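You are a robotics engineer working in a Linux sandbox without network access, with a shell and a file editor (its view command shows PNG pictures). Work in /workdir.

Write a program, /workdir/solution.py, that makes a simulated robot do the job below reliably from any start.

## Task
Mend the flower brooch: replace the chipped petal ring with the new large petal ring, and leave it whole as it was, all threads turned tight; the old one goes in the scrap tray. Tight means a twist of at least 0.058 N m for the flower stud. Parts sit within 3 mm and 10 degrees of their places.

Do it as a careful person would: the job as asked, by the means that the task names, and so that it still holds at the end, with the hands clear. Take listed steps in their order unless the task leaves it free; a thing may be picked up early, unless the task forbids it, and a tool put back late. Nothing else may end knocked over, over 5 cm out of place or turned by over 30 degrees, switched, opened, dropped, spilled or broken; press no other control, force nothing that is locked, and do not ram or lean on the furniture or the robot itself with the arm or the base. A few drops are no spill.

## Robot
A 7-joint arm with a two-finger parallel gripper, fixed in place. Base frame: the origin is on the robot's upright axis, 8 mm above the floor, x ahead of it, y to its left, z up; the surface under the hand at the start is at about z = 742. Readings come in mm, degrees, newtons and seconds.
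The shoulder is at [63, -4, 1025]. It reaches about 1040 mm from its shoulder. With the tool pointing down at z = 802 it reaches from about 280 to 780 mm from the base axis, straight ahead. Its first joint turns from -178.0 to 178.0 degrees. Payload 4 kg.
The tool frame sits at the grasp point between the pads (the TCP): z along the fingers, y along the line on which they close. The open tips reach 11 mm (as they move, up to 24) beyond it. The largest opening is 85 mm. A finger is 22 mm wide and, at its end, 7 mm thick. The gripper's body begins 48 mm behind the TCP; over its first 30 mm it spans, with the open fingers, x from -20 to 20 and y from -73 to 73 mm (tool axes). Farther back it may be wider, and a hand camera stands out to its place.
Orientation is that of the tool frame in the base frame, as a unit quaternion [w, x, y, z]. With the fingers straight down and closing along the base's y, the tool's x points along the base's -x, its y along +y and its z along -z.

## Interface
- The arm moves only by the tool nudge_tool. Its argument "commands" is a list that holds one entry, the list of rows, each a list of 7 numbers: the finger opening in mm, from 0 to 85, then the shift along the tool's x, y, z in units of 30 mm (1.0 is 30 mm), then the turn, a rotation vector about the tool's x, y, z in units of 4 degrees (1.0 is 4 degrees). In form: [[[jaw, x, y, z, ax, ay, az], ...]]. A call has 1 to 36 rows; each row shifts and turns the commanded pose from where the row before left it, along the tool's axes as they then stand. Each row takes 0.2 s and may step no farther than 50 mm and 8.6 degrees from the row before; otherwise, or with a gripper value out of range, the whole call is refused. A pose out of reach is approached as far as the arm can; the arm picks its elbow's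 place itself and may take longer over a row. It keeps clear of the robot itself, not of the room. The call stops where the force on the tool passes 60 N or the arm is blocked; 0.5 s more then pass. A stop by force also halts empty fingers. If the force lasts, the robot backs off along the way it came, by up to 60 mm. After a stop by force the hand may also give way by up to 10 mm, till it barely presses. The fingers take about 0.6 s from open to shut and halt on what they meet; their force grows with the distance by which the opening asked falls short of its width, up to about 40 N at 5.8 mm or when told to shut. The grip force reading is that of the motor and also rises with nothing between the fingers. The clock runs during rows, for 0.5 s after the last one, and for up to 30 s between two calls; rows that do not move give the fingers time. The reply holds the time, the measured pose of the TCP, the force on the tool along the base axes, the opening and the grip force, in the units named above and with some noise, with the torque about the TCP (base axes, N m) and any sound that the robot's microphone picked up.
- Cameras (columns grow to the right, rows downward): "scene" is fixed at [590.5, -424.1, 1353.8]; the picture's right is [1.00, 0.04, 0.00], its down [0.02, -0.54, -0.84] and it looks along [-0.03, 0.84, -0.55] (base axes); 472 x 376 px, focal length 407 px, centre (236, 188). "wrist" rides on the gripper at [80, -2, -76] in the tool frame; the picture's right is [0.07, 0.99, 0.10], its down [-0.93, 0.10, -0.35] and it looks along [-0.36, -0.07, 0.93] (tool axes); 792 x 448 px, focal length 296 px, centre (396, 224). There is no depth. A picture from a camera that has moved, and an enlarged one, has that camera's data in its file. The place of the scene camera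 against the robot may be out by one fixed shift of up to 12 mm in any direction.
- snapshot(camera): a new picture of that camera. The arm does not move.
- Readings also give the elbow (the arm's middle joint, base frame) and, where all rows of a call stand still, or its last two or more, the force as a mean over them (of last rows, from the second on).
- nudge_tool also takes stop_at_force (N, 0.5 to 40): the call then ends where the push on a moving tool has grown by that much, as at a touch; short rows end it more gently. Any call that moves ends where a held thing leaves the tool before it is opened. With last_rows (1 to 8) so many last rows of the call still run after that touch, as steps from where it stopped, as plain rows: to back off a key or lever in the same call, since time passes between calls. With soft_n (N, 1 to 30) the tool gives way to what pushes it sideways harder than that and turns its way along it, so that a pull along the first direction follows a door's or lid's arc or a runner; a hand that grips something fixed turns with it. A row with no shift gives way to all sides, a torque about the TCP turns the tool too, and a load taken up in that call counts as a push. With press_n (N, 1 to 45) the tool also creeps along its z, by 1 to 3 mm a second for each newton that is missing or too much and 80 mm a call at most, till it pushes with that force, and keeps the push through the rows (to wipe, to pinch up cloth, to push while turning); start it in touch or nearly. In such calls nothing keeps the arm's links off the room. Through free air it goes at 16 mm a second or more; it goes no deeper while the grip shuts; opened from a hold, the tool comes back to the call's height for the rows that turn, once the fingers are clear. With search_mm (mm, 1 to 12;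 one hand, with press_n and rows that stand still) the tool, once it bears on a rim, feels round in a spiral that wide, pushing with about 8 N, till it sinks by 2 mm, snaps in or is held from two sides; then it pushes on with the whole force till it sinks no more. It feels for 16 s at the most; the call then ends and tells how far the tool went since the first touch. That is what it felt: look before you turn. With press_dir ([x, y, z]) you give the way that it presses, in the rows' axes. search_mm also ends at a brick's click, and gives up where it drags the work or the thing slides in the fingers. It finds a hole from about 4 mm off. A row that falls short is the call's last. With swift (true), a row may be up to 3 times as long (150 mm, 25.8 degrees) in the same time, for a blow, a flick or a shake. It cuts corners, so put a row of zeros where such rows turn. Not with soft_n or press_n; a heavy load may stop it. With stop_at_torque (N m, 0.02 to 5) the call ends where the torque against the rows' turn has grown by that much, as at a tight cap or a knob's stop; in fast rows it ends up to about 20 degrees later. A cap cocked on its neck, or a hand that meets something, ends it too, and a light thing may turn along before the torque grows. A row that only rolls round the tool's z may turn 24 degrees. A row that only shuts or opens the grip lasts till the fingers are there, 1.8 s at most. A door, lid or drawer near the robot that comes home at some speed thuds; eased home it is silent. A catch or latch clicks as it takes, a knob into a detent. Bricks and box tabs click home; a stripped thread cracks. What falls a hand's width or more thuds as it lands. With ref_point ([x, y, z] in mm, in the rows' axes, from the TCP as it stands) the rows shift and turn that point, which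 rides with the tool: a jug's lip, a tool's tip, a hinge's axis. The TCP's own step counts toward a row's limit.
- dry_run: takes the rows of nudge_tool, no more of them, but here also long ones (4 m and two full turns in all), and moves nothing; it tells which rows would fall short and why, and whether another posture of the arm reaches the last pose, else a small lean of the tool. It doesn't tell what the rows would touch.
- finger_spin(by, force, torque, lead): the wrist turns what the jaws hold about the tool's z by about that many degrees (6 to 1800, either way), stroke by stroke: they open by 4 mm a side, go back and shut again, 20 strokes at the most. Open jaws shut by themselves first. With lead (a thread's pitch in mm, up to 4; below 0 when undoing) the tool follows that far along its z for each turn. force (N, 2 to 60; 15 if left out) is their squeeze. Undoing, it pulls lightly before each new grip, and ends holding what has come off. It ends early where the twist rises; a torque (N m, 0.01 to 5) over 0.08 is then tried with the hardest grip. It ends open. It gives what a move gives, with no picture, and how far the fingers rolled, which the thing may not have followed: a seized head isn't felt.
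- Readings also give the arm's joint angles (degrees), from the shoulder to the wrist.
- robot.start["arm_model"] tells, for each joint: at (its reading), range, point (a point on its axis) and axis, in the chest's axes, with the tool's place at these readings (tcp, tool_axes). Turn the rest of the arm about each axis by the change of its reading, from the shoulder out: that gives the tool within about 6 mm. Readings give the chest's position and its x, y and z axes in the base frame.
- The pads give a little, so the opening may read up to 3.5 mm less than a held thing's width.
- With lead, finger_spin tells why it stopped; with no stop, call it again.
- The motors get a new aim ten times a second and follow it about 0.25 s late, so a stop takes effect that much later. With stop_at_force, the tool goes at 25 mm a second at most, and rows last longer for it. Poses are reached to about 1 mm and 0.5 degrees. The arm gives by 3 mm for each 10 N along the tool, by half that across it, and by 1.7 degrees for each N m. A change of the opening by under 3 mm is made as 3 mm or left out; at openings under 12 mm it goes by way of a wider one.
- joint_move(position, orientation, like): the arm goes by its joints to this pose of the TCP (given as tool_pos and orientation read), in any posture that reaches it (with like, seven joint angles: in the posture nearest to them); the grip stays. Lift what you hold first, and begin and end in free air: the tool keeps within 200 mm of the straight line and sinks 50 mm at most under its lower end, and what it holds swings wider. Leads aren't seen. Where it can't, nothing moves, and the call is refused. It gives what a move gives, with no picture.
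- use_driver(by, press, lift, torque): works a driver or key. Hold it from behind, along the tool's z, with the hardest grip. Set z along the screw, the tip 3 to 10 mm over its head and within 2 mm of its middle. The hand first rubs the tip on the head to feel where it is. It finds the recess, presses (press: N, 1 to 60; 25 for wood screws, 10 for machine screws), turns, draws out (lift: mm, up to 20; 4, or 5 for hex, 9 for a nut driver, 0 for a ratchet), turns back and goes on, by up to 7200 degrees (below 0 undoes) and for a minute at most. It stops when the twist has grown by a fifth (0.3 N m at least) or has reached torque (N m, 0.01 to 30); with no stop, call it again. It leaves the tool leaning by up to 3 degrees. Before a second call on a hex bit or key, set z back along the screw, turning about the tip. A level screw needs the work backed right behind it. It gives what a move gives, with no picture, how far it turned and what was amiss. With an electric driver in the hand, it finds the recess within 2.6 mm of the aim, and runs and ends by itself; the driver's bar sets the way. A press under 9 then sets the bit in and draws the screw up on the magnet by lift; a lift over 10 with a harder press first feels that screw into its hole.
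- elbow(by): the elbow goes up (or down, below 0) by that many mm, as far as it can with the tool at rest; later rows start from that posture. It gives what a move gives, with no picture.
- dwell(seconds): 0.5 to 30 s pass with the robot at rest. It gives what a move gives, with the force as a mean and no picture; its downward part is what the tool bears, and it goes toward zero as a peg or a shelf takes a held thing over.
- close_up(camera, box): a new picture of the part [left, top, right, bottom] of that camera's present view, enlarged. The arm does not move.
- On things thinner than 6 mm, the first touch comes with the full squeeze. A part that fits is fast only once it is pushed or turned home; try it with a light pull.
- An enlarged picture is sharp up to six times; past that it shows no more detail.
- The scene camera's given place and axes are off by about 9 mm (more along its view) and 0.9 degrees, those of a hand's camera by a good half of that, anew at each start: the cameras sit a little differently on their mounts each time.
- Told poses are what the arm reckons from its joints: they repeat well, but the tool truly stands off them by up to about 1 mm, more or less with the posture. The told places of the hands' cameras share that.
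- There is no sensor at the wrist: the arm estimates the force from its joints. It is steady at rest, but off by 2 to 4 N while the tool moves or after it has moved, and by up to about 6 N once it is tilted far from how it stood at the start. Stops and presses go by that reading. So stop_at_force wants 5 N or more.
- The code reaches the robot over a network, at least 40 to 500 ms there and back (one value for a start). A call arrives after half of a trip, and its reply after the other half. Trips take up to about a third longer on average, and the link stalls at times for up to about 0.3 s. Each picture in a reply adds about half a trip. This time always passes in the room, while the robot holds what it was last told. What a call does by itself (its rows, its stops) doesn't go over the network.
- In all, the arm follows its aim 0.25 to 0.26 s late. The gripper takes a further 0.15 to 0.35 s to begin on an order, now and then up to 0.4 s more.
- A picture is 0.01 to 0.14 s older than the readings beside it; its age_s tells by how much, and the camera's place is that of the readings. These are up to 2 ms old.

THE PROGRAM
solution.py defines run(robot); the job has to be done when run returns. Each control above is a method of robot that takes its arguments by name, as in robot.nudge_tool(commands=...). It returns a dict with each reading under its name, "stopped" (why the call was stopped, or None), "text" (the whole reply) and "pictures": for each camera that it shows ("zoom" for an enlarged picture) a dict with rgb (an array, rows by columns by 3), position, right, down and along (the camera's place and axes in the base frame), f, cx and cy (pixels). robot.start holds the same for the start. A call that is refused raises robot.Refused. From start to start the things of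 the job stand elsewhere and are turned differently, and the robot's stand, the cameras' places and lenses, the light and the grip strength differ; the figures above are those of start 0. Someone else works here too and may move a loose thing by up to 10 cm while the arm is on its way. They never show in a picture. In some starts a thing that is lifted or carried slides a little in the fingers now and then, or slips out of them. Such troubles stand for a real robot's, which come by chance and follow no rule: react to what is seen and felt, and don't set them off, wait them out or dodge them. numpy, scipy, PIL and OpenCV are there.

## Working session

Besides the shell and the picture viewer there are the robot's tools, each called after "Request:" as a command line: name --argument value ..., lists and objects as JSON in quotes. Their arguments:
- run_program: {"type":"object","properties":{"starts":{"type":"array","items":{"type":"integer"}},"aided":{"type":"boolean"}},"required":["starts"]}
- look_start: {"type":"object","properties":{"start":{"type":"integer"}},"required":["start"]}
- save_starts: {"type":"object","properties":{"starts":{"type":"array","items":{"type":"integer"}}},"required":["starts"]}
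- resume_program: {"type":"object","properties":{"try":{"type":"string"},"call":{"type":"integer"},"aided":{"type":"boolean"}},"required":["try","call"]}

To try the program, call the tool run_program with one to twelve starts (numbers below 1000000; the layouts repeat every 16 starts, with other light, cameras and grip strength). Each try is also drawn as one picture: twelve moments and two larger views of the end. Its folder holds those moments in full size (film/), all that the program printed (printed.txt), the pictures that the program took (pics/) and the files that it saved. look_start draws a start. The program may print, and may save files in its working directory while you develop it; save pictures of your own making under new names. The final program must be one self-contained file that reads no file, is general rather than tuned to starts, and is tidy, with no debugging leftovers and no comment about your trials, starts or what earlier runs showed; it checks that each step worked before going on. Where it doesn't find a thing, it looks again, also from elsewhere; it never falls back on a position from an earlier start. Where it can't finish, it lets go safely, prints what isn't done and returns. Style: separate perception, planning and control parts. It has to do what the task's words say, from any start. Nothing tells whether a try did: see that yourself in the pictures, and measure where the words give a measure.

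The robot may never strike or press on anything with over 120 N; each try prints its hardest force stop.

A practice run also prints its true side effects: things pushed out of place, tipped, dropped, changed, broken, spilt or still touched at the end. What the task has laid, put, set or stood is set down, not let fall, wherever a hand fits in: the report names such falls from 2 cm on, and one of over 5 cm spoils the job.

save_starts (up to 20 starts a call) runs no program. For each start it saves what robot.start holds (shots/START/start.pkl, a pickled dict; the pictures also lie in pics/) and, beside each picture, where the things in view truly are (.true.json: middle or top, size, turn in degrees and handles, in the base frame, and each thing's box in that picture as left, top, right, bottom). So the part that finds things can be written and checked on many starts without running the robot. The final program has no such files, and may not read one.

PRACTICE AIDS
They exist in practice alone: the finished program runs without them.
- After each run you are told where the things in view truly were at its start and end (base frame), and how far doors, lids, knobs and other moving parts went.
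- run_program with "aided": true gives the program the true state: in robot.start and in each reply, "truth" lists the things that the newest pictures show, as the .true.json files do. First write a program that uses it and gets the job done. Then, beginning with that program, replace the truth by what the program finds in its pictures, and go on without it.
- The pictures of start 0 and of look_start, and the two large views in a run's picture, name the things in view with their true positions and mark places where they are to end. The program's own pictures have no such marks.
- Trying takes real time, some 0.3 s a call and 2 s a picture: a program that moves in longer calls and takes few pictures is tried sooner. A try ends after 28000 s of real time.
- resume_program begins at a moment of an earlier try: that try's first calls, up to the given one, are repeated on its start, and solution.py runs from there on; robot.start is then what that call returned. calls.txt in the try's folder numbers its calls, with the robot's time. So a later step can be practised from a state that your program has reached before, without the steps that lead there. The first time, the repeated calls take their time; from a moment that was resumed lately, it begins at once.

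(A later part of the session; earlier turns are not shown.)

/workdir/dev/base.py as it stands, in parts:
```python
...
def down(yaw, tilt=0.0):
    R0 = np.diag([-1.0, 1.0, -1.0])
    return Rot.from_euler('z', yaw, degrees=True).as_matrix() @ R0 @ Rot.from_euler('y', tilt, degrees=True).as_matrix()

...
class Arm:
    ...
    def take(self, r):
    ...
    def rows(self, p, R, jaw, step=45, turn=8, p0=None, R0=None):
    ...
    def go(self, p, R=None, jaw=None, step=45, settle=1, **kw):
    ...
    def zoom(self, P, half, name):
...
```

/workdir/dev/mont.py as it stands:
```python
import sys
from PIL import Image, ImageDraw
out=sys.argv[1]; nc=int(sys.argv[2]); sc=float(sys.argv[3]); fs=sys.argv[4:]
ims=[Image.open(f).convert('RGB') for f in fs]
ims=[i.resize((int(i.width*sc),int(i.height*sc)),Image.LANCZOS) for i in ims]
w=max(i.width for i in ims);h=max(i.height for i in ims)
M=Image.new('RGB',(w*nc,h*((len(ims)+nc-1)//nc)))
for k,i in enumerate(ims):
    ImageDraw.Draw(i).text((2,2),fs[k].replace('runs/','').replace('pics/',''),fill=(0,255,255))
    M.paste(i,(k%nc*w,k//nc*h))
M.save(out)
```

View /workdir/pics/m.png

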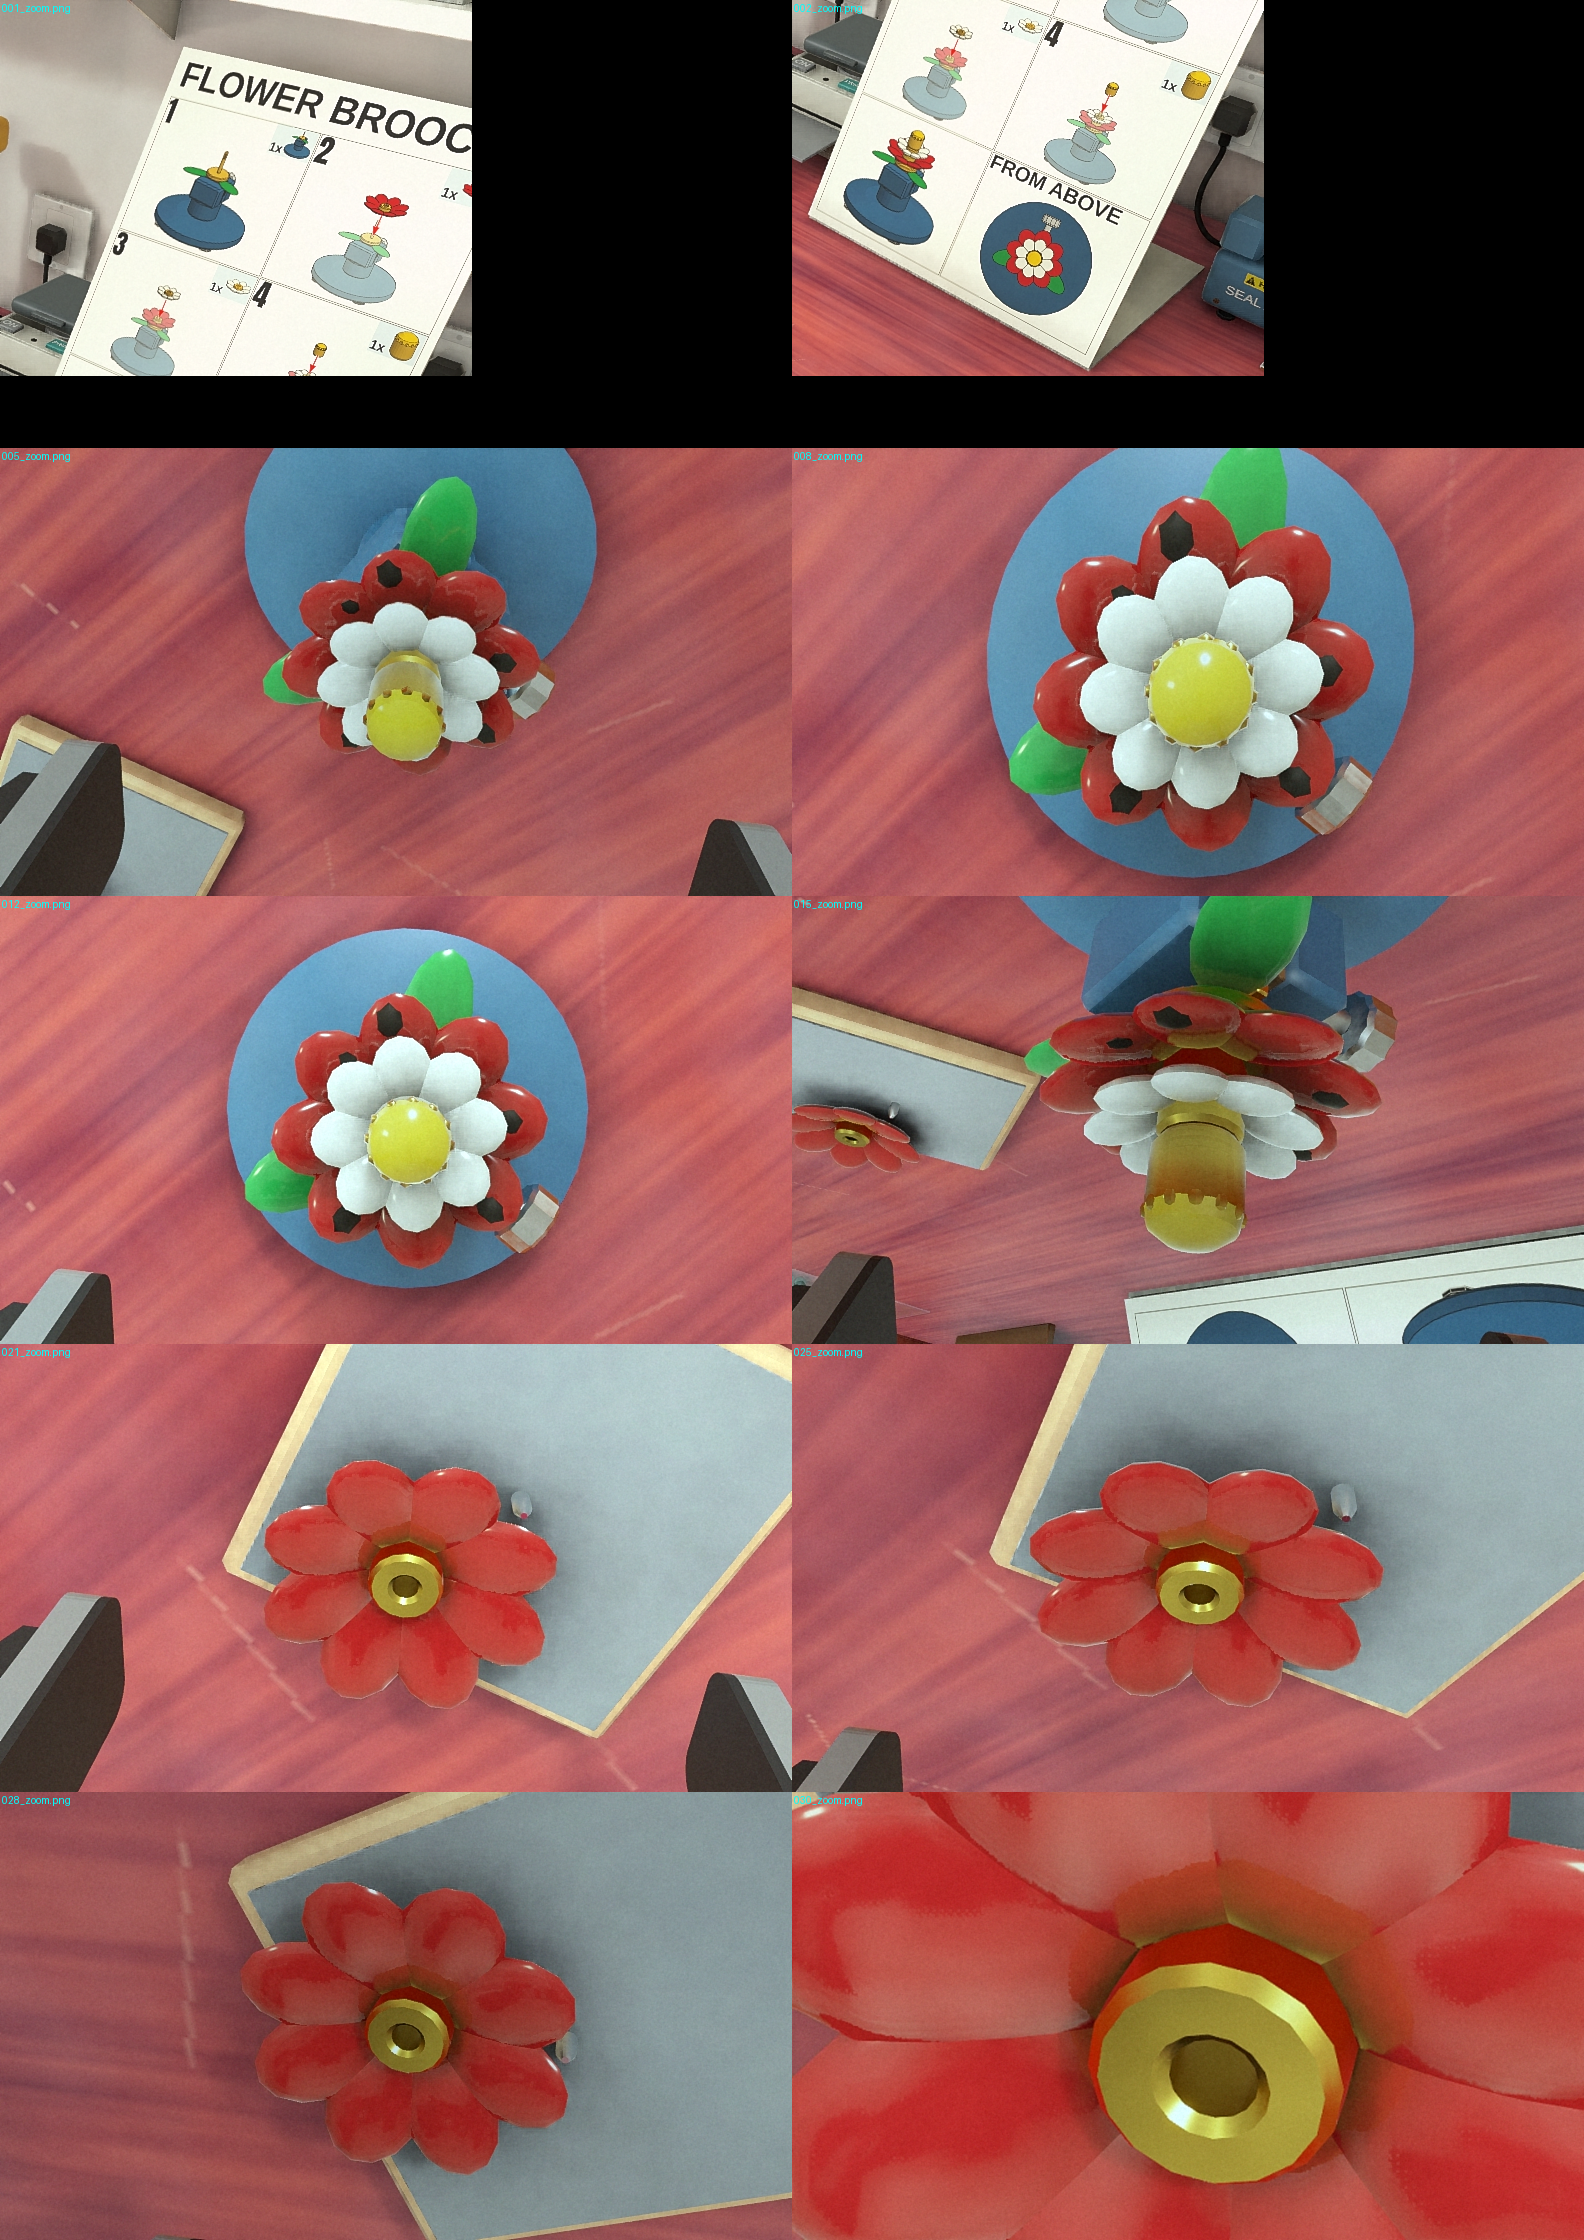

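```bash
cd /workdir; cat dev/base.py > solution.py; cat >> solution.py <<'E'

def tip(w): return 11 + math.sqrt(57.5**2 - (w/2-5.5)**2) - 44
def run(robot):
    a = Arm(robot)
    s = np.array(a.truth['flower stud']['centre'])
    az = math.degrees(math.atan2(s[1], s[0]-60))
    R = down(-34-90-22.5)
    q = Rot.from_matrix(R).as_quat()
    r = a.take(robot.joint_move(position=(s+[0,0,100]).tolist(), orientation=[q[3],q[0],q[1],q[2]], like=[az,40,0,70,0,70,0]))
    print(r['text'])
    def row(*rows, **kw):
        r = a.take(robot.nudge_tool(commands=[[[a.jaw,*[x/30 for x in d[:3]],*[x/4 for x in d[3:]]] for d in rows]], **kw))
        print(rows[0], len(rows), r['time'], r['tool_pos'], r['orientation'], r['ft_force'], r['torque'], r['grip_width'], r['gripper_force'], r['stopped'])
    Z=[0]*6
    row(Z);row(Z);row(Z,Z,Z,Z)
    a.go(s+[0,0,50],R,jaw=30)
    row(Z);row(Z);row(Z,Z,Z,Z)
    for i in range(4): row([0,0,0.3,0,0,0])
    for i in range(4): row([0,0,-0.3,0,0,0])
    d=R.T@[0.3,0,0]
    for i in range(4): row([*d,0,0,0])
    for i in range(4): row([*-d,0,0,0])
    for i in range(3): a.go(s+[0,0,50],R)
    a.zoom(s,60,'pre')
    for i in range(2): a.go([s[0],s[1],824+24.5],R)
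    a.zoom(s,60,'pre')
    a.jaw=10
    row(Z);row(Z,Z,Z)
    a.zoom(s,60,'grip')
    r=a.take(robot.finger_spin(by=-1800, lead=-0.7, force=25)); print(r['text'], r.keys())
    a.zoom(s,60,'spun'); print(a.truth)
E
```

```text
(no output)
```

Request:
run_program --starts '[0]' --aided true

```text
start 0: the program ran to its end; ended at 118 s after 40 calls; force stops 0; side effects: the hand isn't clear of brooch vice; picture: runs/003_start0/film.png
truly, at the start (base frame, mm): brooch vise middle [583.0, 286.0, 785.0], turned -34.0 degrees; large petal ring middle [731.0, 163.0, 758.0], turned -21.0 degrees; small petal ring middle [583.0, 286.0, 818.0], turned -34.0 degrees; flower stud middle [583.0, 286.0, 830.0], turned -179.0 degrees; chipped petal ring middle [583.0, 286.0, 810.0], turned -34.0 degrees; brooch scrap top [389.0, 403.0, 746.0], turned -59.0 degrees; scrap tray middle [389.0, 403.0, 753.0], turned -59.0 degrees; petal holder middle [716.0, 182.0, 750.0], turned -21.0 degrees
truly, at the end (base frame, mm): brooch vise middle [583.0, 286.0, 785.0], turned -34.0 degrees; large petal ring middle [731.0, 163.0, 758.0], turned -21.0 degrees; small petal ring middle [583.0, 286.0, 818.0], turned -34.0 degrees; flower stud middle [583.0, 286.0, 831.0], turned 9.0 degrees; chipped petal ring middle [583.0, 286.0, 810.0], turned -34.0 degrees; brooch scrap top [389.0, 403.0, 746.0], turned -59.0 degrees; petal holder middle [716.0, 182.0, 750.0], turned -21.0 degrees; scrap tray middle [389.0, 403.0, 753.0], turned -59.0 degrees; leaflet middle [927.0, 444.0, 937.0], turned -46.0 degrees; label printer power button middle [749.0, 641.0, 830.0], slid to -0.0 (shut 0.0, open 2.0); label printer middle [787.0, 630.0, 785.0], turned -44.0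 degrees
truly, parts that move: label printer power button slides from 0 (shut) to 2 (open) mm: -0 at the start, -0 to -0 on the way, -0 at the end
gles: [8.8, 56.0, -44.1, 67.9, 37.9, 69.4, 161.8]
elbow: [402.8, 45.9, 1264.0]
chest position: [0.1, 0.0, 1024.7]
chest axes: [[1.0, 0.0, 0.0], [0.0, 1.0, 0.0], [0.0, 0.0, 1.0]]
fingers rolled: -900.0
strokes: 6 dict_keys(['stopped', 'text', 'time', 'tool_pos', 'orientation', 'ft_force', 'mean force', 'torque', 'grip_width', 'gripper_force', 'joint angles', 'elbow', 'chest position', 'chest axes', 'fingers rolled', 'strokes', 'truth', 'pictures'])
spun [352, 262, 472, 382] {'position': array([518.6, 239.7, 925.4]), 'right': array([-0.6075,  0.7888, -0.0937]), 'down': array([0.7173, 0.5954, 0.3619]), 'along': array([ 0.3412,  0.1526, -0.9275]), 'f': 1106.0, 'cx': 336.3, 'cy': -141.9, 'age_s': 0.037, 'rgb': (448, 792, 3)}
{'brooch vise': {'name': 'brooch vise', 'centre': [583.0, 286.0, 785.0], 'size': [98.0, 98.0, 86.0], 'yaw': -34.0, 'tilt': 0, 'foot_top_z': [742.0, 828.0]}, 'large petal ring': {'name': 'large petal ring', 'centre': [731.0, 163.0, 758.0], 'size': [53.0, 53.0, 10.0], 'yaw': -21.0, 'tilt': 0, 'foot_top_z': [753.0, 763.0]}, 'small petal ring': {'name': 'small petal ring', 'centre': [583.0, 286.0, 818.0], 'size': [36.0, 36.0, 8.0], 'yaw': -34.0, 'tilt': 0, 'foot_top_z': [814.0, 821.0]}, 'flower stud': {'name': 'flower stud', 'centre': [583.0, 286.0, 831.0], 'size': [14.0, 14.0, 16.0], 'yaw': 9.0, 'tilt': 0, 'foot_top_z': [823.0, 839.0]}, 'chipped petal ring': {'name': 'chipped petal ring', 'centre': [583.0, 286.0, 810.0], 'size': [53.0, 53.0, 10.0], 'yaw': -34.0, 'tilt': 0, 'foot_top_z': [805.0, 815.0]}, 'brooch scrap': {'name': 'brooch scrap', 'top': [389.0, 403.0, 746.0], 'size': [102.0, 84.0], 'yaw': -59.0}, 'scrap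 tray': {'name': 'scrap tray', 'centre': [389.0, 403.0, 753.0], 'size': [112.0, 93.0, 20.0], 'yaw': -59.0, 'tilt': 0, 'foot_top_z': [742.0, 763.0]}, 'petal holder': {'name': 'petal holder', 'centre': [716.0, 182.0, 750.0], 'size': [85.0, 85.0, 16.0], 'yaw': -21.0, 'tilt': 0, 'foot_top_z': [742.0, 758.0]}, 'leaflet': {'name': 'leaflet', 'centre': [927.0, 444.0, 937.0], 'size': [300.0, 214.0, 389.0], 'yaw': -46.0, 'tilt': 0, 'foot_top_z': [742.0, 1131.0]}, 'label printer power button': {'name': 'label printer power button', 'centre': [749.0, 641.0, 830.0], 'handles': [[749.0, 641.0, 832.0]], 'moves': 'slides', 'axis': [0.0, 0.0, -1.0], 'now': -0.0, 'shut_open': [0.0, 2.0]}, 'label printer': {'name': 'label printer', 'centre': [787.0, 630.0, 785.0], 'size': [116.0, 225.0, 85.0], 'yaw': -44.0, 'tilt': 0, 'foot_top_z': [742.0, 827.0]}}
```

```bash
cd /workdir; d=$(ls -d runs/* | tail -1); cut -c1-1500 $d/printed.txt; python3 dev/mont.py pics/m.png 2 1 $d/pics/*zoom.png
```

```text
time: 7.1
tool_pos: [583.0, 285.8, 930.1]
orientation: [-0.002, 0.958, 0.288, -0.001]
ft_force: [-1.2, -0.6, -0.3]
torque: [0.04, -0.23, 0.09]
grip_width: 85.2
gripper_force: 0.1
joint angles: [29.8, 44.3, 2.9, 61.7, -2.3, 74.2, 6.4]
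elbow: [318.0, 141.1, 1325.7]
chest position: [0.1, 0.0, 1024.7]
chest axes: [[1.0, 0.0, 0.0], [0.0, 1.0, 0.0], [0.0, 0.0, 1.0]]
[0, 0, 0, 0, 0, 0] 1 8.0 [582.9, 286.0, 930.1] [-0.002, 0.958, 0.288, -0.001] [-1.2, -0.7, -0.3] [0.03, -0.23, 0.08] 85.2 0.0 None
[0, 0, 0, 0, 0, 0] 1 8.8 [582.9, 286.0, 930.2] [-0.002, 0.958, 0.288, -0.001] [-1.2, -0.6, -0.3] [0.04, -0.23, 0.09] 85.2 0.0 None
[0, 0, 0, 0, 0, 0] 4 10.3 [582.9, 285.9, 930.2] [-0.002, 0.958, 0.288, -0.001] [-1.1, -0.7, -0.3] [0.05, -0.21, 0.09] 85.2 0.1 None
go [583. 286. 880.] -> [583.1 285.7 879.3] ang [-0.29  0.15  0.04] [-0.2, -0.3, 0.2] 30.8 0.2 None []
[0, 0, 0, 0, 0, 0] 1 12.9 [583.1, 285.7, 879.5] [0.002, 0.958, 0.288, 0.002] [-0.1, -0.2, 0.2] [0.02, -0.12, 0.16] 30.8 0.1 None
[0, 0, 0, 0, 0, 0] 1 13.8 [583.2, 285.7, 879.5] [0.002, 0.958, 0.288, 0.002] [-0.2, -0.2, 0.1] [0.04, -0.12, 0.14] 30.8 0.1 None
[0, 0, 0, 0, 0, 0] 4 15.3 [583.2, 285.7, 879.5] [0.002, 0.958, 0.288, 0.002] [-0.2, -0.2, 0.2] [0.02, -0.1, 0.14] 30.8 0.1 None
[0, 0, 0.3, 0, 0, 0] 1 16.1 [583.1, 285.7, 879.5] [0.002, 0.958, 0.288, 0.002] [-0.2, -0.2, 0.1] [0.02, -0.12, 0.14] 30.8 0.1 None
[0, 0, 0.3, 0, 0, 0] 1 17.0 [583.2, 285.7, 879.5] [0.002, 0.958, 0.288, 0.002] [-0.2, -0.2, 0.2] [0.03, -0.12, 0.14] 30.8 0.0 None
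[0, 0, 0.3, 0, 0, 0] 1 17.9 [583.2, 285.7, 879.5] [0.002, 0.958, 0.288, 0.002] [-0.1, -0.2, 0.1] [0.02, -0.12, 0.15] 30.8 0.1 None
[0, 0, 0.3, 0, 0, 0] 1 18.7 [583.3, 285.9, 878.4] [0.002, 0.958, 0.288, 0.002] [-0.6, -0.4, 0.3] [0.04, -0.05, 0.14] 30.8 0.1 None
[0, 0, -0.3, 0, 0, 0] 1 19.6 [583.3, 285.9, 878.4] [0.002, 0.958, 0.288, 0.002] [-0.6, -0.4, 0.4] [0.02, -0.05, 0.13] 30.8 0.1 None
[0, 0, -0.3, 0, 0, 0] 1 20.5 [583.1, 285.7, 879.5] [0.002, 0.958, 0.288, 0.002] [-0.7, -0.3, 0.1] [0.02, -0.18, 0.08] 30.8 0.1 None
[0, 0, -0.3, 0, 0, 0] 1 21.3 [583.2, 285.7, 879.5] [0.002, 0.958, 0.288, 0.002] [-0.7, -0.3, 0.0] [0.02, -0.18, 0.08] 30.8 0.0 None
[0, 0, -0.3, 0, 0, 0] 1 22.2 [583.2, 285.7, 879.5] [0.002, 0.958, 0.288, 0.002] [-0.7, -0.3, 0.0] [0.0, -0.18, 0.09] 30.8 0.1 None
[np.float64(0.2501657466201504), np.float64(0.16558109559361747), np.float64(0.0), 0, 0, 0] 1 23.1 [583.2, 285.7, 879.5] [0.002, 0.958, 0.288, 0.002] [-0.7, -0.3, 0.0] [0.01, -0.18, 0.08] 30.8 0.1 None
[np.float64(0.2501657466201504), np.float64(0.16558109559361747), np.float64(0.0), 0, 0, 0] 1 23.9 [583.6, 285.5, 879.3] [0.003, 0.958, 0.288, 0.001] [-0.7, -0.3, -0.1] [0.14, -0.26, 0.11] 30.8 0.0 None
[np.float64(0.2501657466201504), np.float64(0.16558109559361747), np.float64(0.0), 0, 0, 0] 1 24.8 [583.7, 285.7, 879.8] [0.002, 0.958, 0.288, 0.002] [-0.7, -0.3, 0.0] [0.14, -0.27, 0.13] 30.8 0.1 None
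[np.float64(0.2501657466201504), np.float64(0.16558109559361747), np.float64(0.0), 0, 0, 0] 1 25.6 [584.8, 285.7, 879.8] [0.002, 0.958, 0.288, 0.002] [-0.5, -0.4, 0.1] [0.02, -0.2, 0.12] 30.8 0.1 None
[np.float64(-0.2501657466201504), np.float64(-0.16558109559361747), np.float64(-0.0), 0, 0, 0] 1 26.5 [584.7, 285.8, 879.8] [0.002, 0.958, 0.288, 0.002] [-0.5, -0.4, 0.1] [0.03, -0.2, 0.12] 30.8 0.0 None
[np.float64(-0.2501657466201504), np.float64(-0.16558109559361747), np.float64(-0.0), 0, 0, 0] 1 27.4 [583.7, 285.8, 879.8] [0.002, 0.958, 0.288, 0.002] [-0.5, 0.2, 0.1] [-0.1, -0.21, 0.19] 30.8 0.1 None
[np.float64(-0.2501657466201504), np.float64(-0.16558109559361747), np.float64(-0.0), 0, 0, 0] 1 28.2 [583.7, 285.7, 879.9] [0.002, 0.958, 0.288, 0.002] [-0.5, 0.1, 0.1] [-0.08, -0.23, 0.18] 30.8 0.0 None
[np.float64(-0.2501657466201504), np.float64(-0.16558109559361747), np.float64(-0.0), 0, 0, 0] 1 29.1 [583.8, 285.7, 879.8] [0.002, 0.958, 0.288, 0.002] [-0.4, 0.1, 0.2] [-0.08, -0.21, 0.19] 30.8 0.0 None
go [583. 286. 880.] -> [582.7 286.5 880.2] ang [-0.12 -0.4   0.04] [-0.1, -0.7, 0.0] 30.8 0.0 None []
go [583. 286. 880.] -> [583.  285.6 879.9] ang [0.12 0.4  0.04] [-1.4, -0.4, -0.2] 30.8 0.0 None []
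go [583. 286. 880.] -> [583.  286.7 879.5] ang [-0.12 -0.4   0.04] [-0.8, -0.7, -0.4] 30.8 0.1 None []
pre [354, 224, 474, 344] {'position': array([648.1, 332. , 954.8]), 'right': array([ 0.6015, -0.7931, -0.0957]), 'down': array([-0.723 , -0.5914,  0.3569]), 'along': array([-0.3397, -0.1455, -0.9292]), 'f': 1106.0, 'cx': 328.8, 'cy': 0.0, 'age_s': 0.044, 'rgb': (448, 792, 3)}
go [583.  286.  848.5] -> [582.4 285.8 849.3] ang [0.15 0.29 0.04] [-1.0, -1.3, -0.6] 30.8 0.2 None []
go [583.  286.  848.5] -> [583.6 286.  848. ] ang [0.15 0.29 0.04] [-1.1, -1.2, -0.3] 30.8 0.0 None []
pre [349, 269, 469, 389] {'position': array([648.2, 330.5, 924.4]), 'right': array([ 0.6025, -0.7922, -0.0978]), 'down': array([-0.7259, -0.5948,  0.3455]), 'along': array([-0.3318, -0.1373, -0.9333]), 'f': 1106.0, 'cx': 347.5, 'cy': -168.0, 'age_s': 0.02, 'rgb': (448, 792, 3)}
[0, 0, 0, 0, 0, 0] 1 37.5 [583.8, 285.6, 847.4] [0.001, 0.957, 0.29, -0.003] [0.0, -0.3, -0.3] [0.1, -0.14, 0.22] 13.9 18.4 None
[0, 0, 0, 0, 0, 0] 3 39.5 [583.8, 285.6, 847.4] [0.001, 0.957, 0.29, -0.003] [0.0, -0.1, -2.3] [0.09, -0.13, 0.21] 13.9 18.1 None
grip [348, 269, 468, 389] {'position': array([648.7, 330.9, 922.9]), 'right': array([ 0.6054, -0.79  , -0.0968]), 'down': array([-0.7203, -0.5956,  0.3554]), 'along': array([-0.3384, -0.1455, -0.9297]), 'f': 1106.0, 'cx': 351.2, 'cy': -168.0, 'age_s': 0.014, 'rgb': (448, 792, 3)}
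time: 117.3
tool_pos: [583.6, 285.8, 850.6]
orientation: [0.005, -0.292, 0.957, 0.003]
ft_force: [-0.9, -0.1, 0.5]
mean force: [-0.9, -0.14, 0.48]
torque: [0.05, -0.2, 0.11]
grip_width: 21.6
gripper_force: 0.1
joint angles: [8.8, 56.0, -44.1, 67.9, 37.9, 69.4, 161.8]
elbow: [402.8, 45.9, 1264.0]
chest position: [0.1, 0.0, 1024.7]
chest axes: [[1.0, 0.0, 0.0], [0.0, 1.0, 0.0], [0.0, 0.0, 1.0]]
fingers rolled: -900.0
strokes: 6 dict_keys(['stopped', 'text', 'time', 'tool_pos', 'orientation', 'ft_force', 'mean force', 'torque', 'grip_width', 'gripper_force', 'joint angles', 'elbow', 'chest position', 'chest axes', 'fingers rolled', 'strokes', 'truth', 'pictures'])
spun [352, 262, 472, 382] {'position': array([518.6, 239.7, 925.4]), 'right': array([-0.6075,  0.7888, -0.0937]), 'down': array([0.7173, 0.5954, 0.3619]), 'along': array([ 0.3412,  0.1526, -0.9275]), 'f': 1106.0, 'cx': 336.3, 'cy': -141.9, 'age_s': 0.037, 'rgb': (448, 792, 3)}
{'brooch vise': {'name': 'brooch vise', 'centre': [583.0, 286.0, 785.0], 'size': [98.0, 98.0, 86.0], 'yaw': -34.0, 'tilt': 0, 'foot_top_z': [742.0, 828.0]}, 'large petal ring': {'name': 'large petal ring', 'centre': [731.0, 163.0, 758.0], 'size': [53.0, 53.0, 10.0], 'yaw': -21.0, 'tilt': 0, 'foot_top_z': [753.0, 763.0]}, 'small petal ring': {'name': 'small petal ring', 'centre': [583.0, 286.0, 818.0], 'size': [36.0, 36.0, 8.0], 'yaw': -34.0, 'tilt': 0, 'foot_top_z': [814.0, 821.0]}, 'flower stud': {'name': 'flower stud', 'centre': [583.0, 286.0, 831.0], 'size': [14.0, 14.0, 16.0], 'yaw': 9.0, 'tilt': 0, 'foot_top_z': [823.0, 839.0]}, 'chipped petal ring': {'name': 'chipped petal ring', 'centre': [583.0, 286.0, 810.0], 'size': [53.0, 53.0, 10.0], 'yaw': -34.0, 'tilt': 0, 'foot_top_z': [805.0, 815.0]}, 'brooch scrap': {'name': 'brooch scrap',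 'top': [389.0, 403.0, 746.0], 'size': [102.0, 84.0], 'yaw': -59.0}, 'scrap tray': {'name': 'scrap tray', 'centre': [389.0, 403.0, 753.0], 'size': [112.0, 93.0, 20.0], 'yaw': -59.0, 'tilt': 0, 'foot_top_z': [742.0, 763.0]}, 'petal holder': {'name': 'petal holder', 'centre': [716.0, 182.0, 750.0], 'size': [85.0, 85.0, 16.0], 'yaw': -21.0, 'tilt': 0, 'foot_top_z': [742.0, 758.0]}, 'leaflet': {'name': 'leaflet', 'centre': [927.0, 444.0, 937.0], 'size': [300.0, 214.0, 389.0], 'yaw': -46.0, 'tilt': 0, 'foot_top_z': [742.0, 1131.0]}, 'label printer power button': {'name': 'label printer power button', 'centre': [749.0, 641.0, 830.0], 'handles': [
```

View /workdir/pics/m.png

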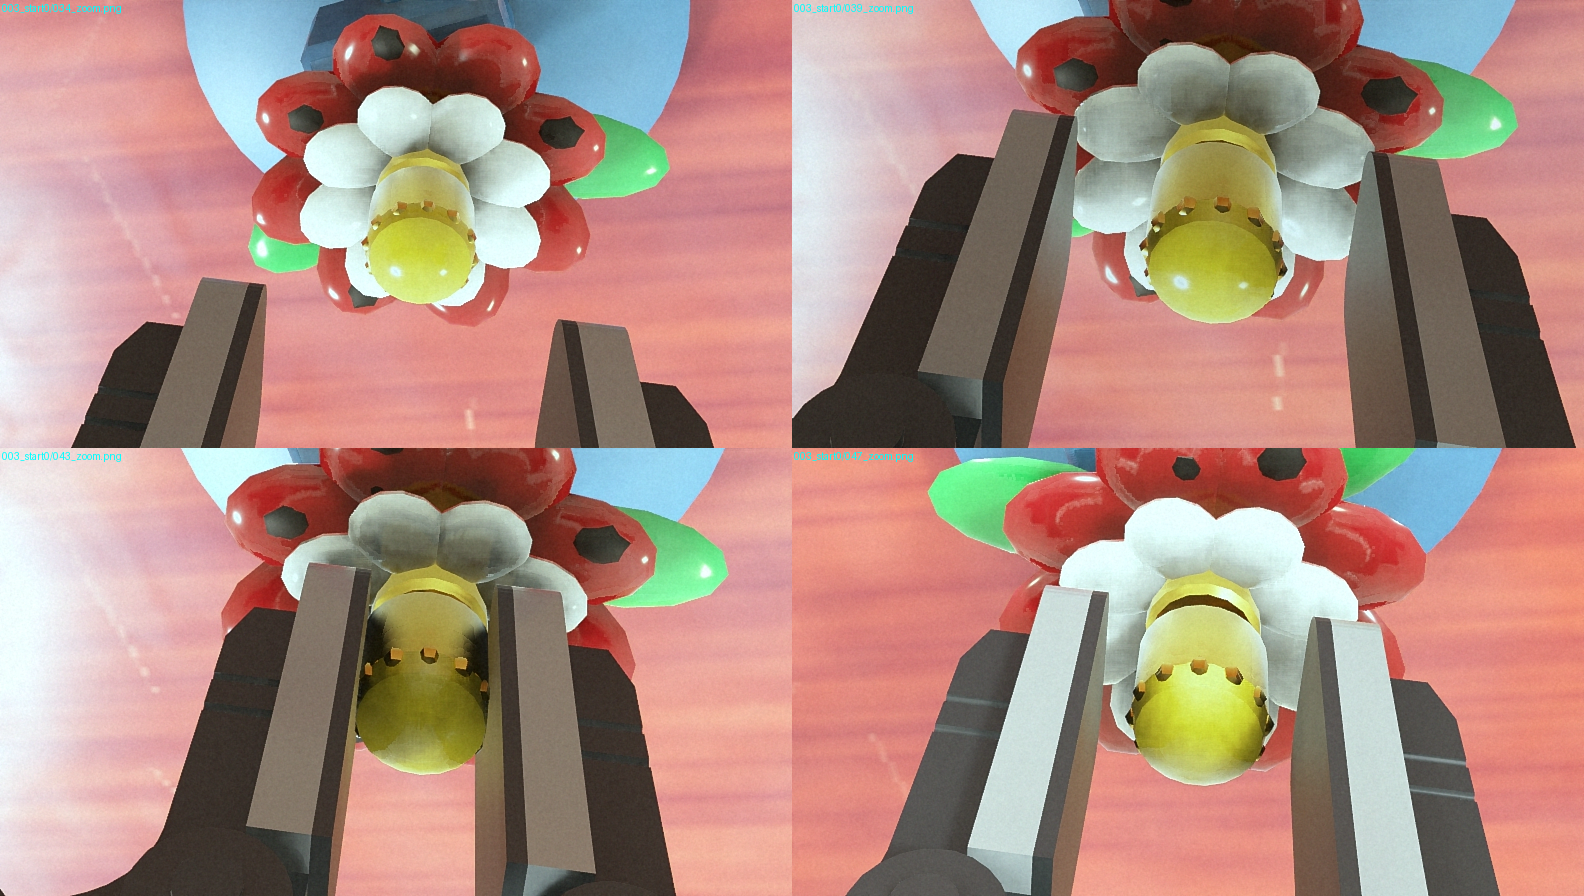

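```bash
cd /workdir; cat > dev/base.py <<'E'
import json, math, pickle
import numpy as np, cv2
from scipy.spatial.transform import Rotation as Rot
np.set_printoptions(precision=2, suppress=True, linewidth=200)

def down(yaw, tilt=0.0):
    R0 = np.diag([-1.0, 1.0, -1.0])
    return Rot.from_euler('z', yaw, degrees=True).as_matrix() @ R0 @ Rot.from_euler('y', tilt, degrees=True).as_matrix()

def quat2R(q):
    return Rot.from_quat([q[1], q[2], q[3], q[0]]).as_matrix()

def tip(w): return 11 + math.sqrt(57.5**2 - (w/2-5.5)**2) - 44

def proj(pic, P):
    d = np.asarray(P, float) - pic['position']
    z = d @ pic['along']
    return np.stack([pic['cx'] + pic['f'] * (d @ pic['right']) / z, pic['cy'] + pic['f'] * (d @ pic['down']) / z], -1)

class Arm:
    def __init__(self, robot):
        self.robot = robot
        self.truth = {}
        self.take(robot.start)
        if 'tool_pos' not in robot.start: self.take(robot.dwell(seconds=0.5))
        self.jaw = min(85.0, self.w)
        self.sync()
        self.n = 0
        pic = self.take(robot.snapshot(camera='wrist'))['pictures']['wrist']
        self.cam = dict(position=self.R.T @ (pic['position'] - self.p), f=pic['f'], cx=pic['cx'], cy=pic['cy'], **{k: self.R.T @ pic[k] for k in ['right', 'down', 'along']})
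    def sync(self):
        self.cp, self.cR = self.p.copy(), self.R.copy()
    def take(self, r):
        if 'tool_pos' in r:
            self.r = r
            self.p = np.array(r['tool_pos'], float); self.R = quat2R(r['orientation']); self.w = r['grip_width']
        for x in r.get('truth') or []: self.truth[x['name']] = x
        return r
    def log(self, tag):
        r = self.r
        print(tag, r['time'], 'p', self.p, 'err', self.p - self.cp, np.degrees(Rot.from_matrix(self.R @ self.cR.T).as_rotvec()), 'F', r['ft_force'], 'T', r['torque'], 'w', r['grip_width'], r['gripper_force'], r['stopped'])
    def tr(self, *names):
        for n in names:
            t = self.truth[n]; print('   TRUE', n, t['centre'], t['yaw'], t['tilt'], t['foot_top_z'])
    def jmove(self, p, R, j7=0):
        az = math.degrees(math.atan2(p[1], p[0] - 60)); q = Rot.from_matrix(R).as_quat()
        self.take(self.robot.joint_move(position=list(map(float, p)), orientation=[q[3], q[0], q[1], q[2]], like=[az, 40, 0, 70, 0, 70, j7]))
        self.cp, self.cR = np.array(p, float), R.copy(); self.log('jmove')
    def go(self, p=None, R=None, jaw=None, step=45, turn=8, settle=1, **kw):
        R = self.cR if R is None else R
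        p = self.cp if p is None else np.array(p, float)
        if jaw is not None: self.jaw = jaw
        rv = Rot.from_matrix(self.cR.T @ R).as_rotvec()
        n = max(1, math.ceil(np.linalg.norm(p - self.cp) / step), math.ceil(np.degrees(np.linalg.norm(rv)) / turn))
        rows = []; Rc = self.cR.copy()
        for i in range(n):
            rows.append([float(self.jaw), *(Rc.T @ (p - self.cp) / n / 30).tolist(), *(np.degrees(rv) / n / 4).tolist()])
            Rc = Rc @ Rot.from_rotvec(rv / n).as_matrix()
        rows += [[self.jaw, 0, 0, 0, 0, 0, 0]] * settle
        for i in range(0, len(rows), 36):
            r = self.take(self.robot.nudge_tool(commands=[rows[i:i + 36]], **kw))
            if r['stopped']: break
        self.cp, self.cR = p.copy(), R.copy()
        self.log('go')
        if r['stopped'] or 'press_n' in kw: self.sync()
        return r
    def spin(self, **kw):
        r = self.take(self.robot.finger_spin(**kw)); self.sync(); self.log('spin %s' % kw)
        print('    ', r['text'].split('chest axes')[-1].split('\n')[1:], r['joint angles'])
        return r
    def zoom(self, P, half, name):
        u, v = proj(self.cam, self.R.T @ (np.asarray(P) - self.p))
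        box = [int(u - half), int(v - half), int(u + half), int(v + half)]
        z = self.take(self.robot.close_up(camera='wrist', box=box))
        self.n += 1
        pickle.dump(dict(pic=z['pictures']['zoom'], p=self.p, R=self.R, w=self.w, truth=dict(self.truth), q=self.r['joint angles']), open('v%03d_%s.pkl' % (self.n, name), 'wb'))
        return z
E
cat dev/base.py > solution.py; cat >> solution.py <<'E'

def run(robot):
    a = Arm(robot)
    S,W,C,N='flower stud','small petal ring','chipped petal ring','large petal ring'
    for i in range(3):
        r=a.spin(by=-1800, lead=-0.7, force=25)
        a.zoom([583,286,828],60,'spun'); a.tr(S,W)
        if a.w<16: break
    a.jaw=10
    a.go(a.cp+[0,0,30],step=5)
    a.zoom(a.p-[0,0,20],60,'studheld'); a.tr(S,W)
    R = down(-34-90-22.5)
    a.jmove([583,286,900],R)
    a.zoom([583,286,820],50,'nostud')
    a.go([520,200,900])
    a.go([520,200,775])
    a.go([520,200,760],step=1,stop_at_force=5)
    a.zoom(a.p-[0,0,20],60,'studdown'); a.tr(S,W)
    a.go(jaw=30,settle=3)
    a.go([520,200,800])
    a.zoom([520,200,750],40,'studpark'); a.tr(S,W)
    a.go([520,200,880],jaw=50)
    a.go([583,286,880])
    a.go([583,286,817+tip(34)],step=10)
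    a.go(jaw=30,settle=3)
    a.zoom([583,286,818],60,'wgrip'); a.tr(W,C)
    a.go(a.cp+[0,0,25],step=2)
    a.zoom(a.p-[0,0,22],60,'wheld'); a.tr(W,C)
    a.go([470,250,880])
    a.go([470,250,775])
    a.go([470,250,760],step=1,stop_at_force=5)
    a.zoom(a.p-[0,0,22],60,'wdown'); a.tr(W,C)
    a.go(jaw=50,settle=3)
    a.go([470,250,790],jaw=70)
    a.zoom([470,250,746],50,'wpark'); a.tr(W,C)
    a.go([470,250,880])
    a.go([583,286,870])
    a.zoom([583,286,815],60,'chip')
    a.go([583,286,809+tip(50)],step=10)
    a.go(jaw=46,settle=3)
    a.zoom([583,286,812],80,'cgrip'); a.tr(W,C)
    a.go(a.cp+[0,0,35],step=2)
    a.zoom(a.p-[0,0,20],80,'cheld'); a.tr(W,C)
    a.go([389,403,870])
    a.go([389,403,780],down(-59-90))
    a.go([389,403,760],step=1,stop_at_force=5)
    a.go(jaw=62,settle=3)
    a.go([389,403,870],R)
    a.go([583,286,860],jaw=85)
    a.zoom([583,286,815],40,'post'); a.tr(W,C)
    a.go([583,286,850],down(-34-90-22.5,-35))
    a.zoom([583,286,815],40,'post')
E
cat > dev/last.sh <<'E'
cd /workdir; d=$(ls -d runs/* | tail -1); echo $d; cut -c1-400 $d/printed.txt; python3 dev/mont.py pics/m.png ${1:-3} ${2:-0.7} $d/pics/*zoom.png
E
```

```text
(no output)
```

Request:
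resume_program --try "003_start0" --call 38 --aided true

```text
start 0: the program ran to its end; ended at 321 s after 47 calls; force stops 0; side effects: none; picture: runs/004_start0/film.png
truly, at the start (base frame, mm): brooch vise middle [583.0, 286.0, 785.0], turned -34.0 degrees; large petal ring middle [731.0, 163.0, 758.0], turned -21.0 degrees; small petal ring middle [583.0, 286.0, 818.0], turned -34.0 degrees; flower stud middle [583.0, 286.0, 830.0], turned -179.0 degrees; chipped petal ring middle [583.0, 286.0, 810.0], turned -34.0 degrees; brooch scrap top [389.0, 403.0, 746.0], turned -59.0 degrees; scrap tray middle [389.0, 403.0, 753.0], turned -59.0 degrees; petal holder middle [716.0, 182.0, 750.0], turned -21.0 degrees
truly, at the end (base frame, mm): brooch vise middle [583.0, 286.0, 785.0], turned -34.0 degrees; large petal ring middle [731.0, 163.0, 758.0], turned -21.0 degrees; small petal ring middle [470.0, 250.0, 746.0], turned -34.0 degrees; flower stud middle [520.0, 201.0, 750.0], turned -169.0 degrees; chipped petal ring middle [389.0, 403.0, 751.0], turned -36.0 degrees; brooch scrap top [389.0, 403.0, 746.0], turned -59.0 degrees; petal holder middle [716.0, 182.0, 750.0], turned -21.0 degrees; scrap tray middle [389.0, 403.0, 753.0], turned -59.0 degrees; leaflet middle [927.0, 444.0, 937.0], turned -46.0 degrees; label printer power button middle [749.0, 641.0, 830.0], slid to -0.0 (shut 0.0, open 2.0); label printer middle [787.0, 630.0, 785.0], turned -44.0 degrees
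truly, parts that move: label printer power button slides from 0 (shut) to 2 (open) mm: -0 at the start, -0 to -0 on the way, -0 at the end; earring drawer slides from 0 (shut) to 392 (open) mm: 0 at the start, 0 to 0 on the way, 0 at the end
.1 250.4 768.3] err [0.1 0.1 0. ] [0. 0. 0.] F [-0.7, -0.2, 1.0] T [0.02, -0.27, 0.13] w 50.4 0.0 None
go 295.2 p [470.  250.2 789.9] err [ 0.   0.2 -0.1] [0. 0. 0.] F [-0.3, 0.3, 0.2] T [-0.1, -0.13, 0.02] w 70.3 0.1 None
   TRUE small petal ring [470.0, 250.0, 746.0] -34.0 0 [742.0, 750.0]
   TRUE chipped petal ring [583.0, 286.0, 810.0] -34.0 0 [805.0, 815.0]
go 296.7 p [469.6 249.9 880.6] err [-0.4 -0.1  0.6] [ 0.    0.   -0.11] F [-0.5, -0.8, -0.4] T [0.1, -0.09, 0.16] w 70.3 0.1 None
go 298.2 p [582.7 286.3 869.7] err [-0.3  0.3 -0.3] [-0.03  0.11 -0.11] F [-0.8, -0.1, 0.5] T [0.12, -0.13, 0.06] w 70.3 0.2 None
go 300.1 p [582.7 286.2 829.9] err [-0.3   0.2  -0.19] [ 0.    0.   -0.11] F [-1.0, -0.8, -0.3] T [0.11, -0.2, 0.11] w 70.3 0.0 None
go 302.2 p [583.2 286.  829.8] err [ 0.2   0.   -0.29] [-0.22 -0.07 -0.11] F [-1.0, -1.5, -0.1] T [0.04, -0.24, -0.04] w 49.6 18.2 None
   TRUE small petal ring [470.0, 250.0, 746.0] -34.0 0 [742.0, 750.0]
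   TRUE chipped petal ring [583.0, 286.0, 810.0] -34.0 0 [804.0, 816.0]
go 306.9 p [583.1 286.3 864.1] err [ 0.1   0.3  -0.99] [-0.11 -0.03 -0.11] F [-1.2, 0.4, -1.0] T [-0.04, -0.15, 0.07] w 49.6 18.4 None
   TRUE small petal ring [470.0, 250.0, 746.0] -34.0 0 [742.0, 750.0]
   TRUE chipped petal ring [583.0, 286.0, 844.0] -34.0 0 [839.0, 850.0]
go 309.4 p [388.5 403.  869. ] err [-0.5  0.  -1. ] [-0.11 -0.03 -0.11] F [-0.9, 1.3, 0.2] T [-0.19, -0.29, 0.09] w 49.6 17.9 None
go 310.6 p [388.8 402.3 778.3] err [-0.2 -0.7 -1.7] [-0.14  0.08  0.21] F [0.2, -0.3, -1.1] T [0.03, -0.12, 0.12] w 49.6 18.3 None
go 313.6 p [389.1 403.  770.9] err [ 0.1  0.  10.9] [-0.14  0.08  0.21] F [-1.1, -0.2, 0.4] T [0.1, -0.23, 0.22] w 49.6 18.6 stopped in row 11: the force on the tool changed by as much as was asked; the commanded pose now lies on the row's line, as far along as the tool got
go 315.4 p [389.2 403.  770.9] err [0.1 0.  0. ] [0. 0. 0.] F [-0.9, -0.1, -0.1] T [0.09, -0.22, 0.21] w 62.4 0.1 None
go 316.9 p [388.8 402.7 870.5] err [-0.2 -0.3  0.5] [ 0.14 -0.08 -0.04] F [0.6, -0.6, 0.3] T [0.04, 0.1, -0.03] w 62.4 0.1 None
go 318.9 p [582.  284.2 859.4] err [-1.  -1.8 -0.6] [ 0.22  0.07 -0.04] F [-1.1, -0.9, 0.5] T [0.14, -0.14, 0.13] w 85.2 0.1 None
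   TRUE small petal ring [470.0, 250.0, 746.0] -34.0 0 [742.0, 750.0]
   TRUE chipped petal ring [389.0, 403.0, 751.0] -36.0 0 [746.0, 756.0]
go 321.1 p [581.6 285.4 852.4] err [-1.4 -0.6  2.4] [ 5.94 -8.51 -0.16] F [-0.5, -0.1, 0.1] T [-0.02, -0.17, 0.24] w 85.2 0.0 None
```

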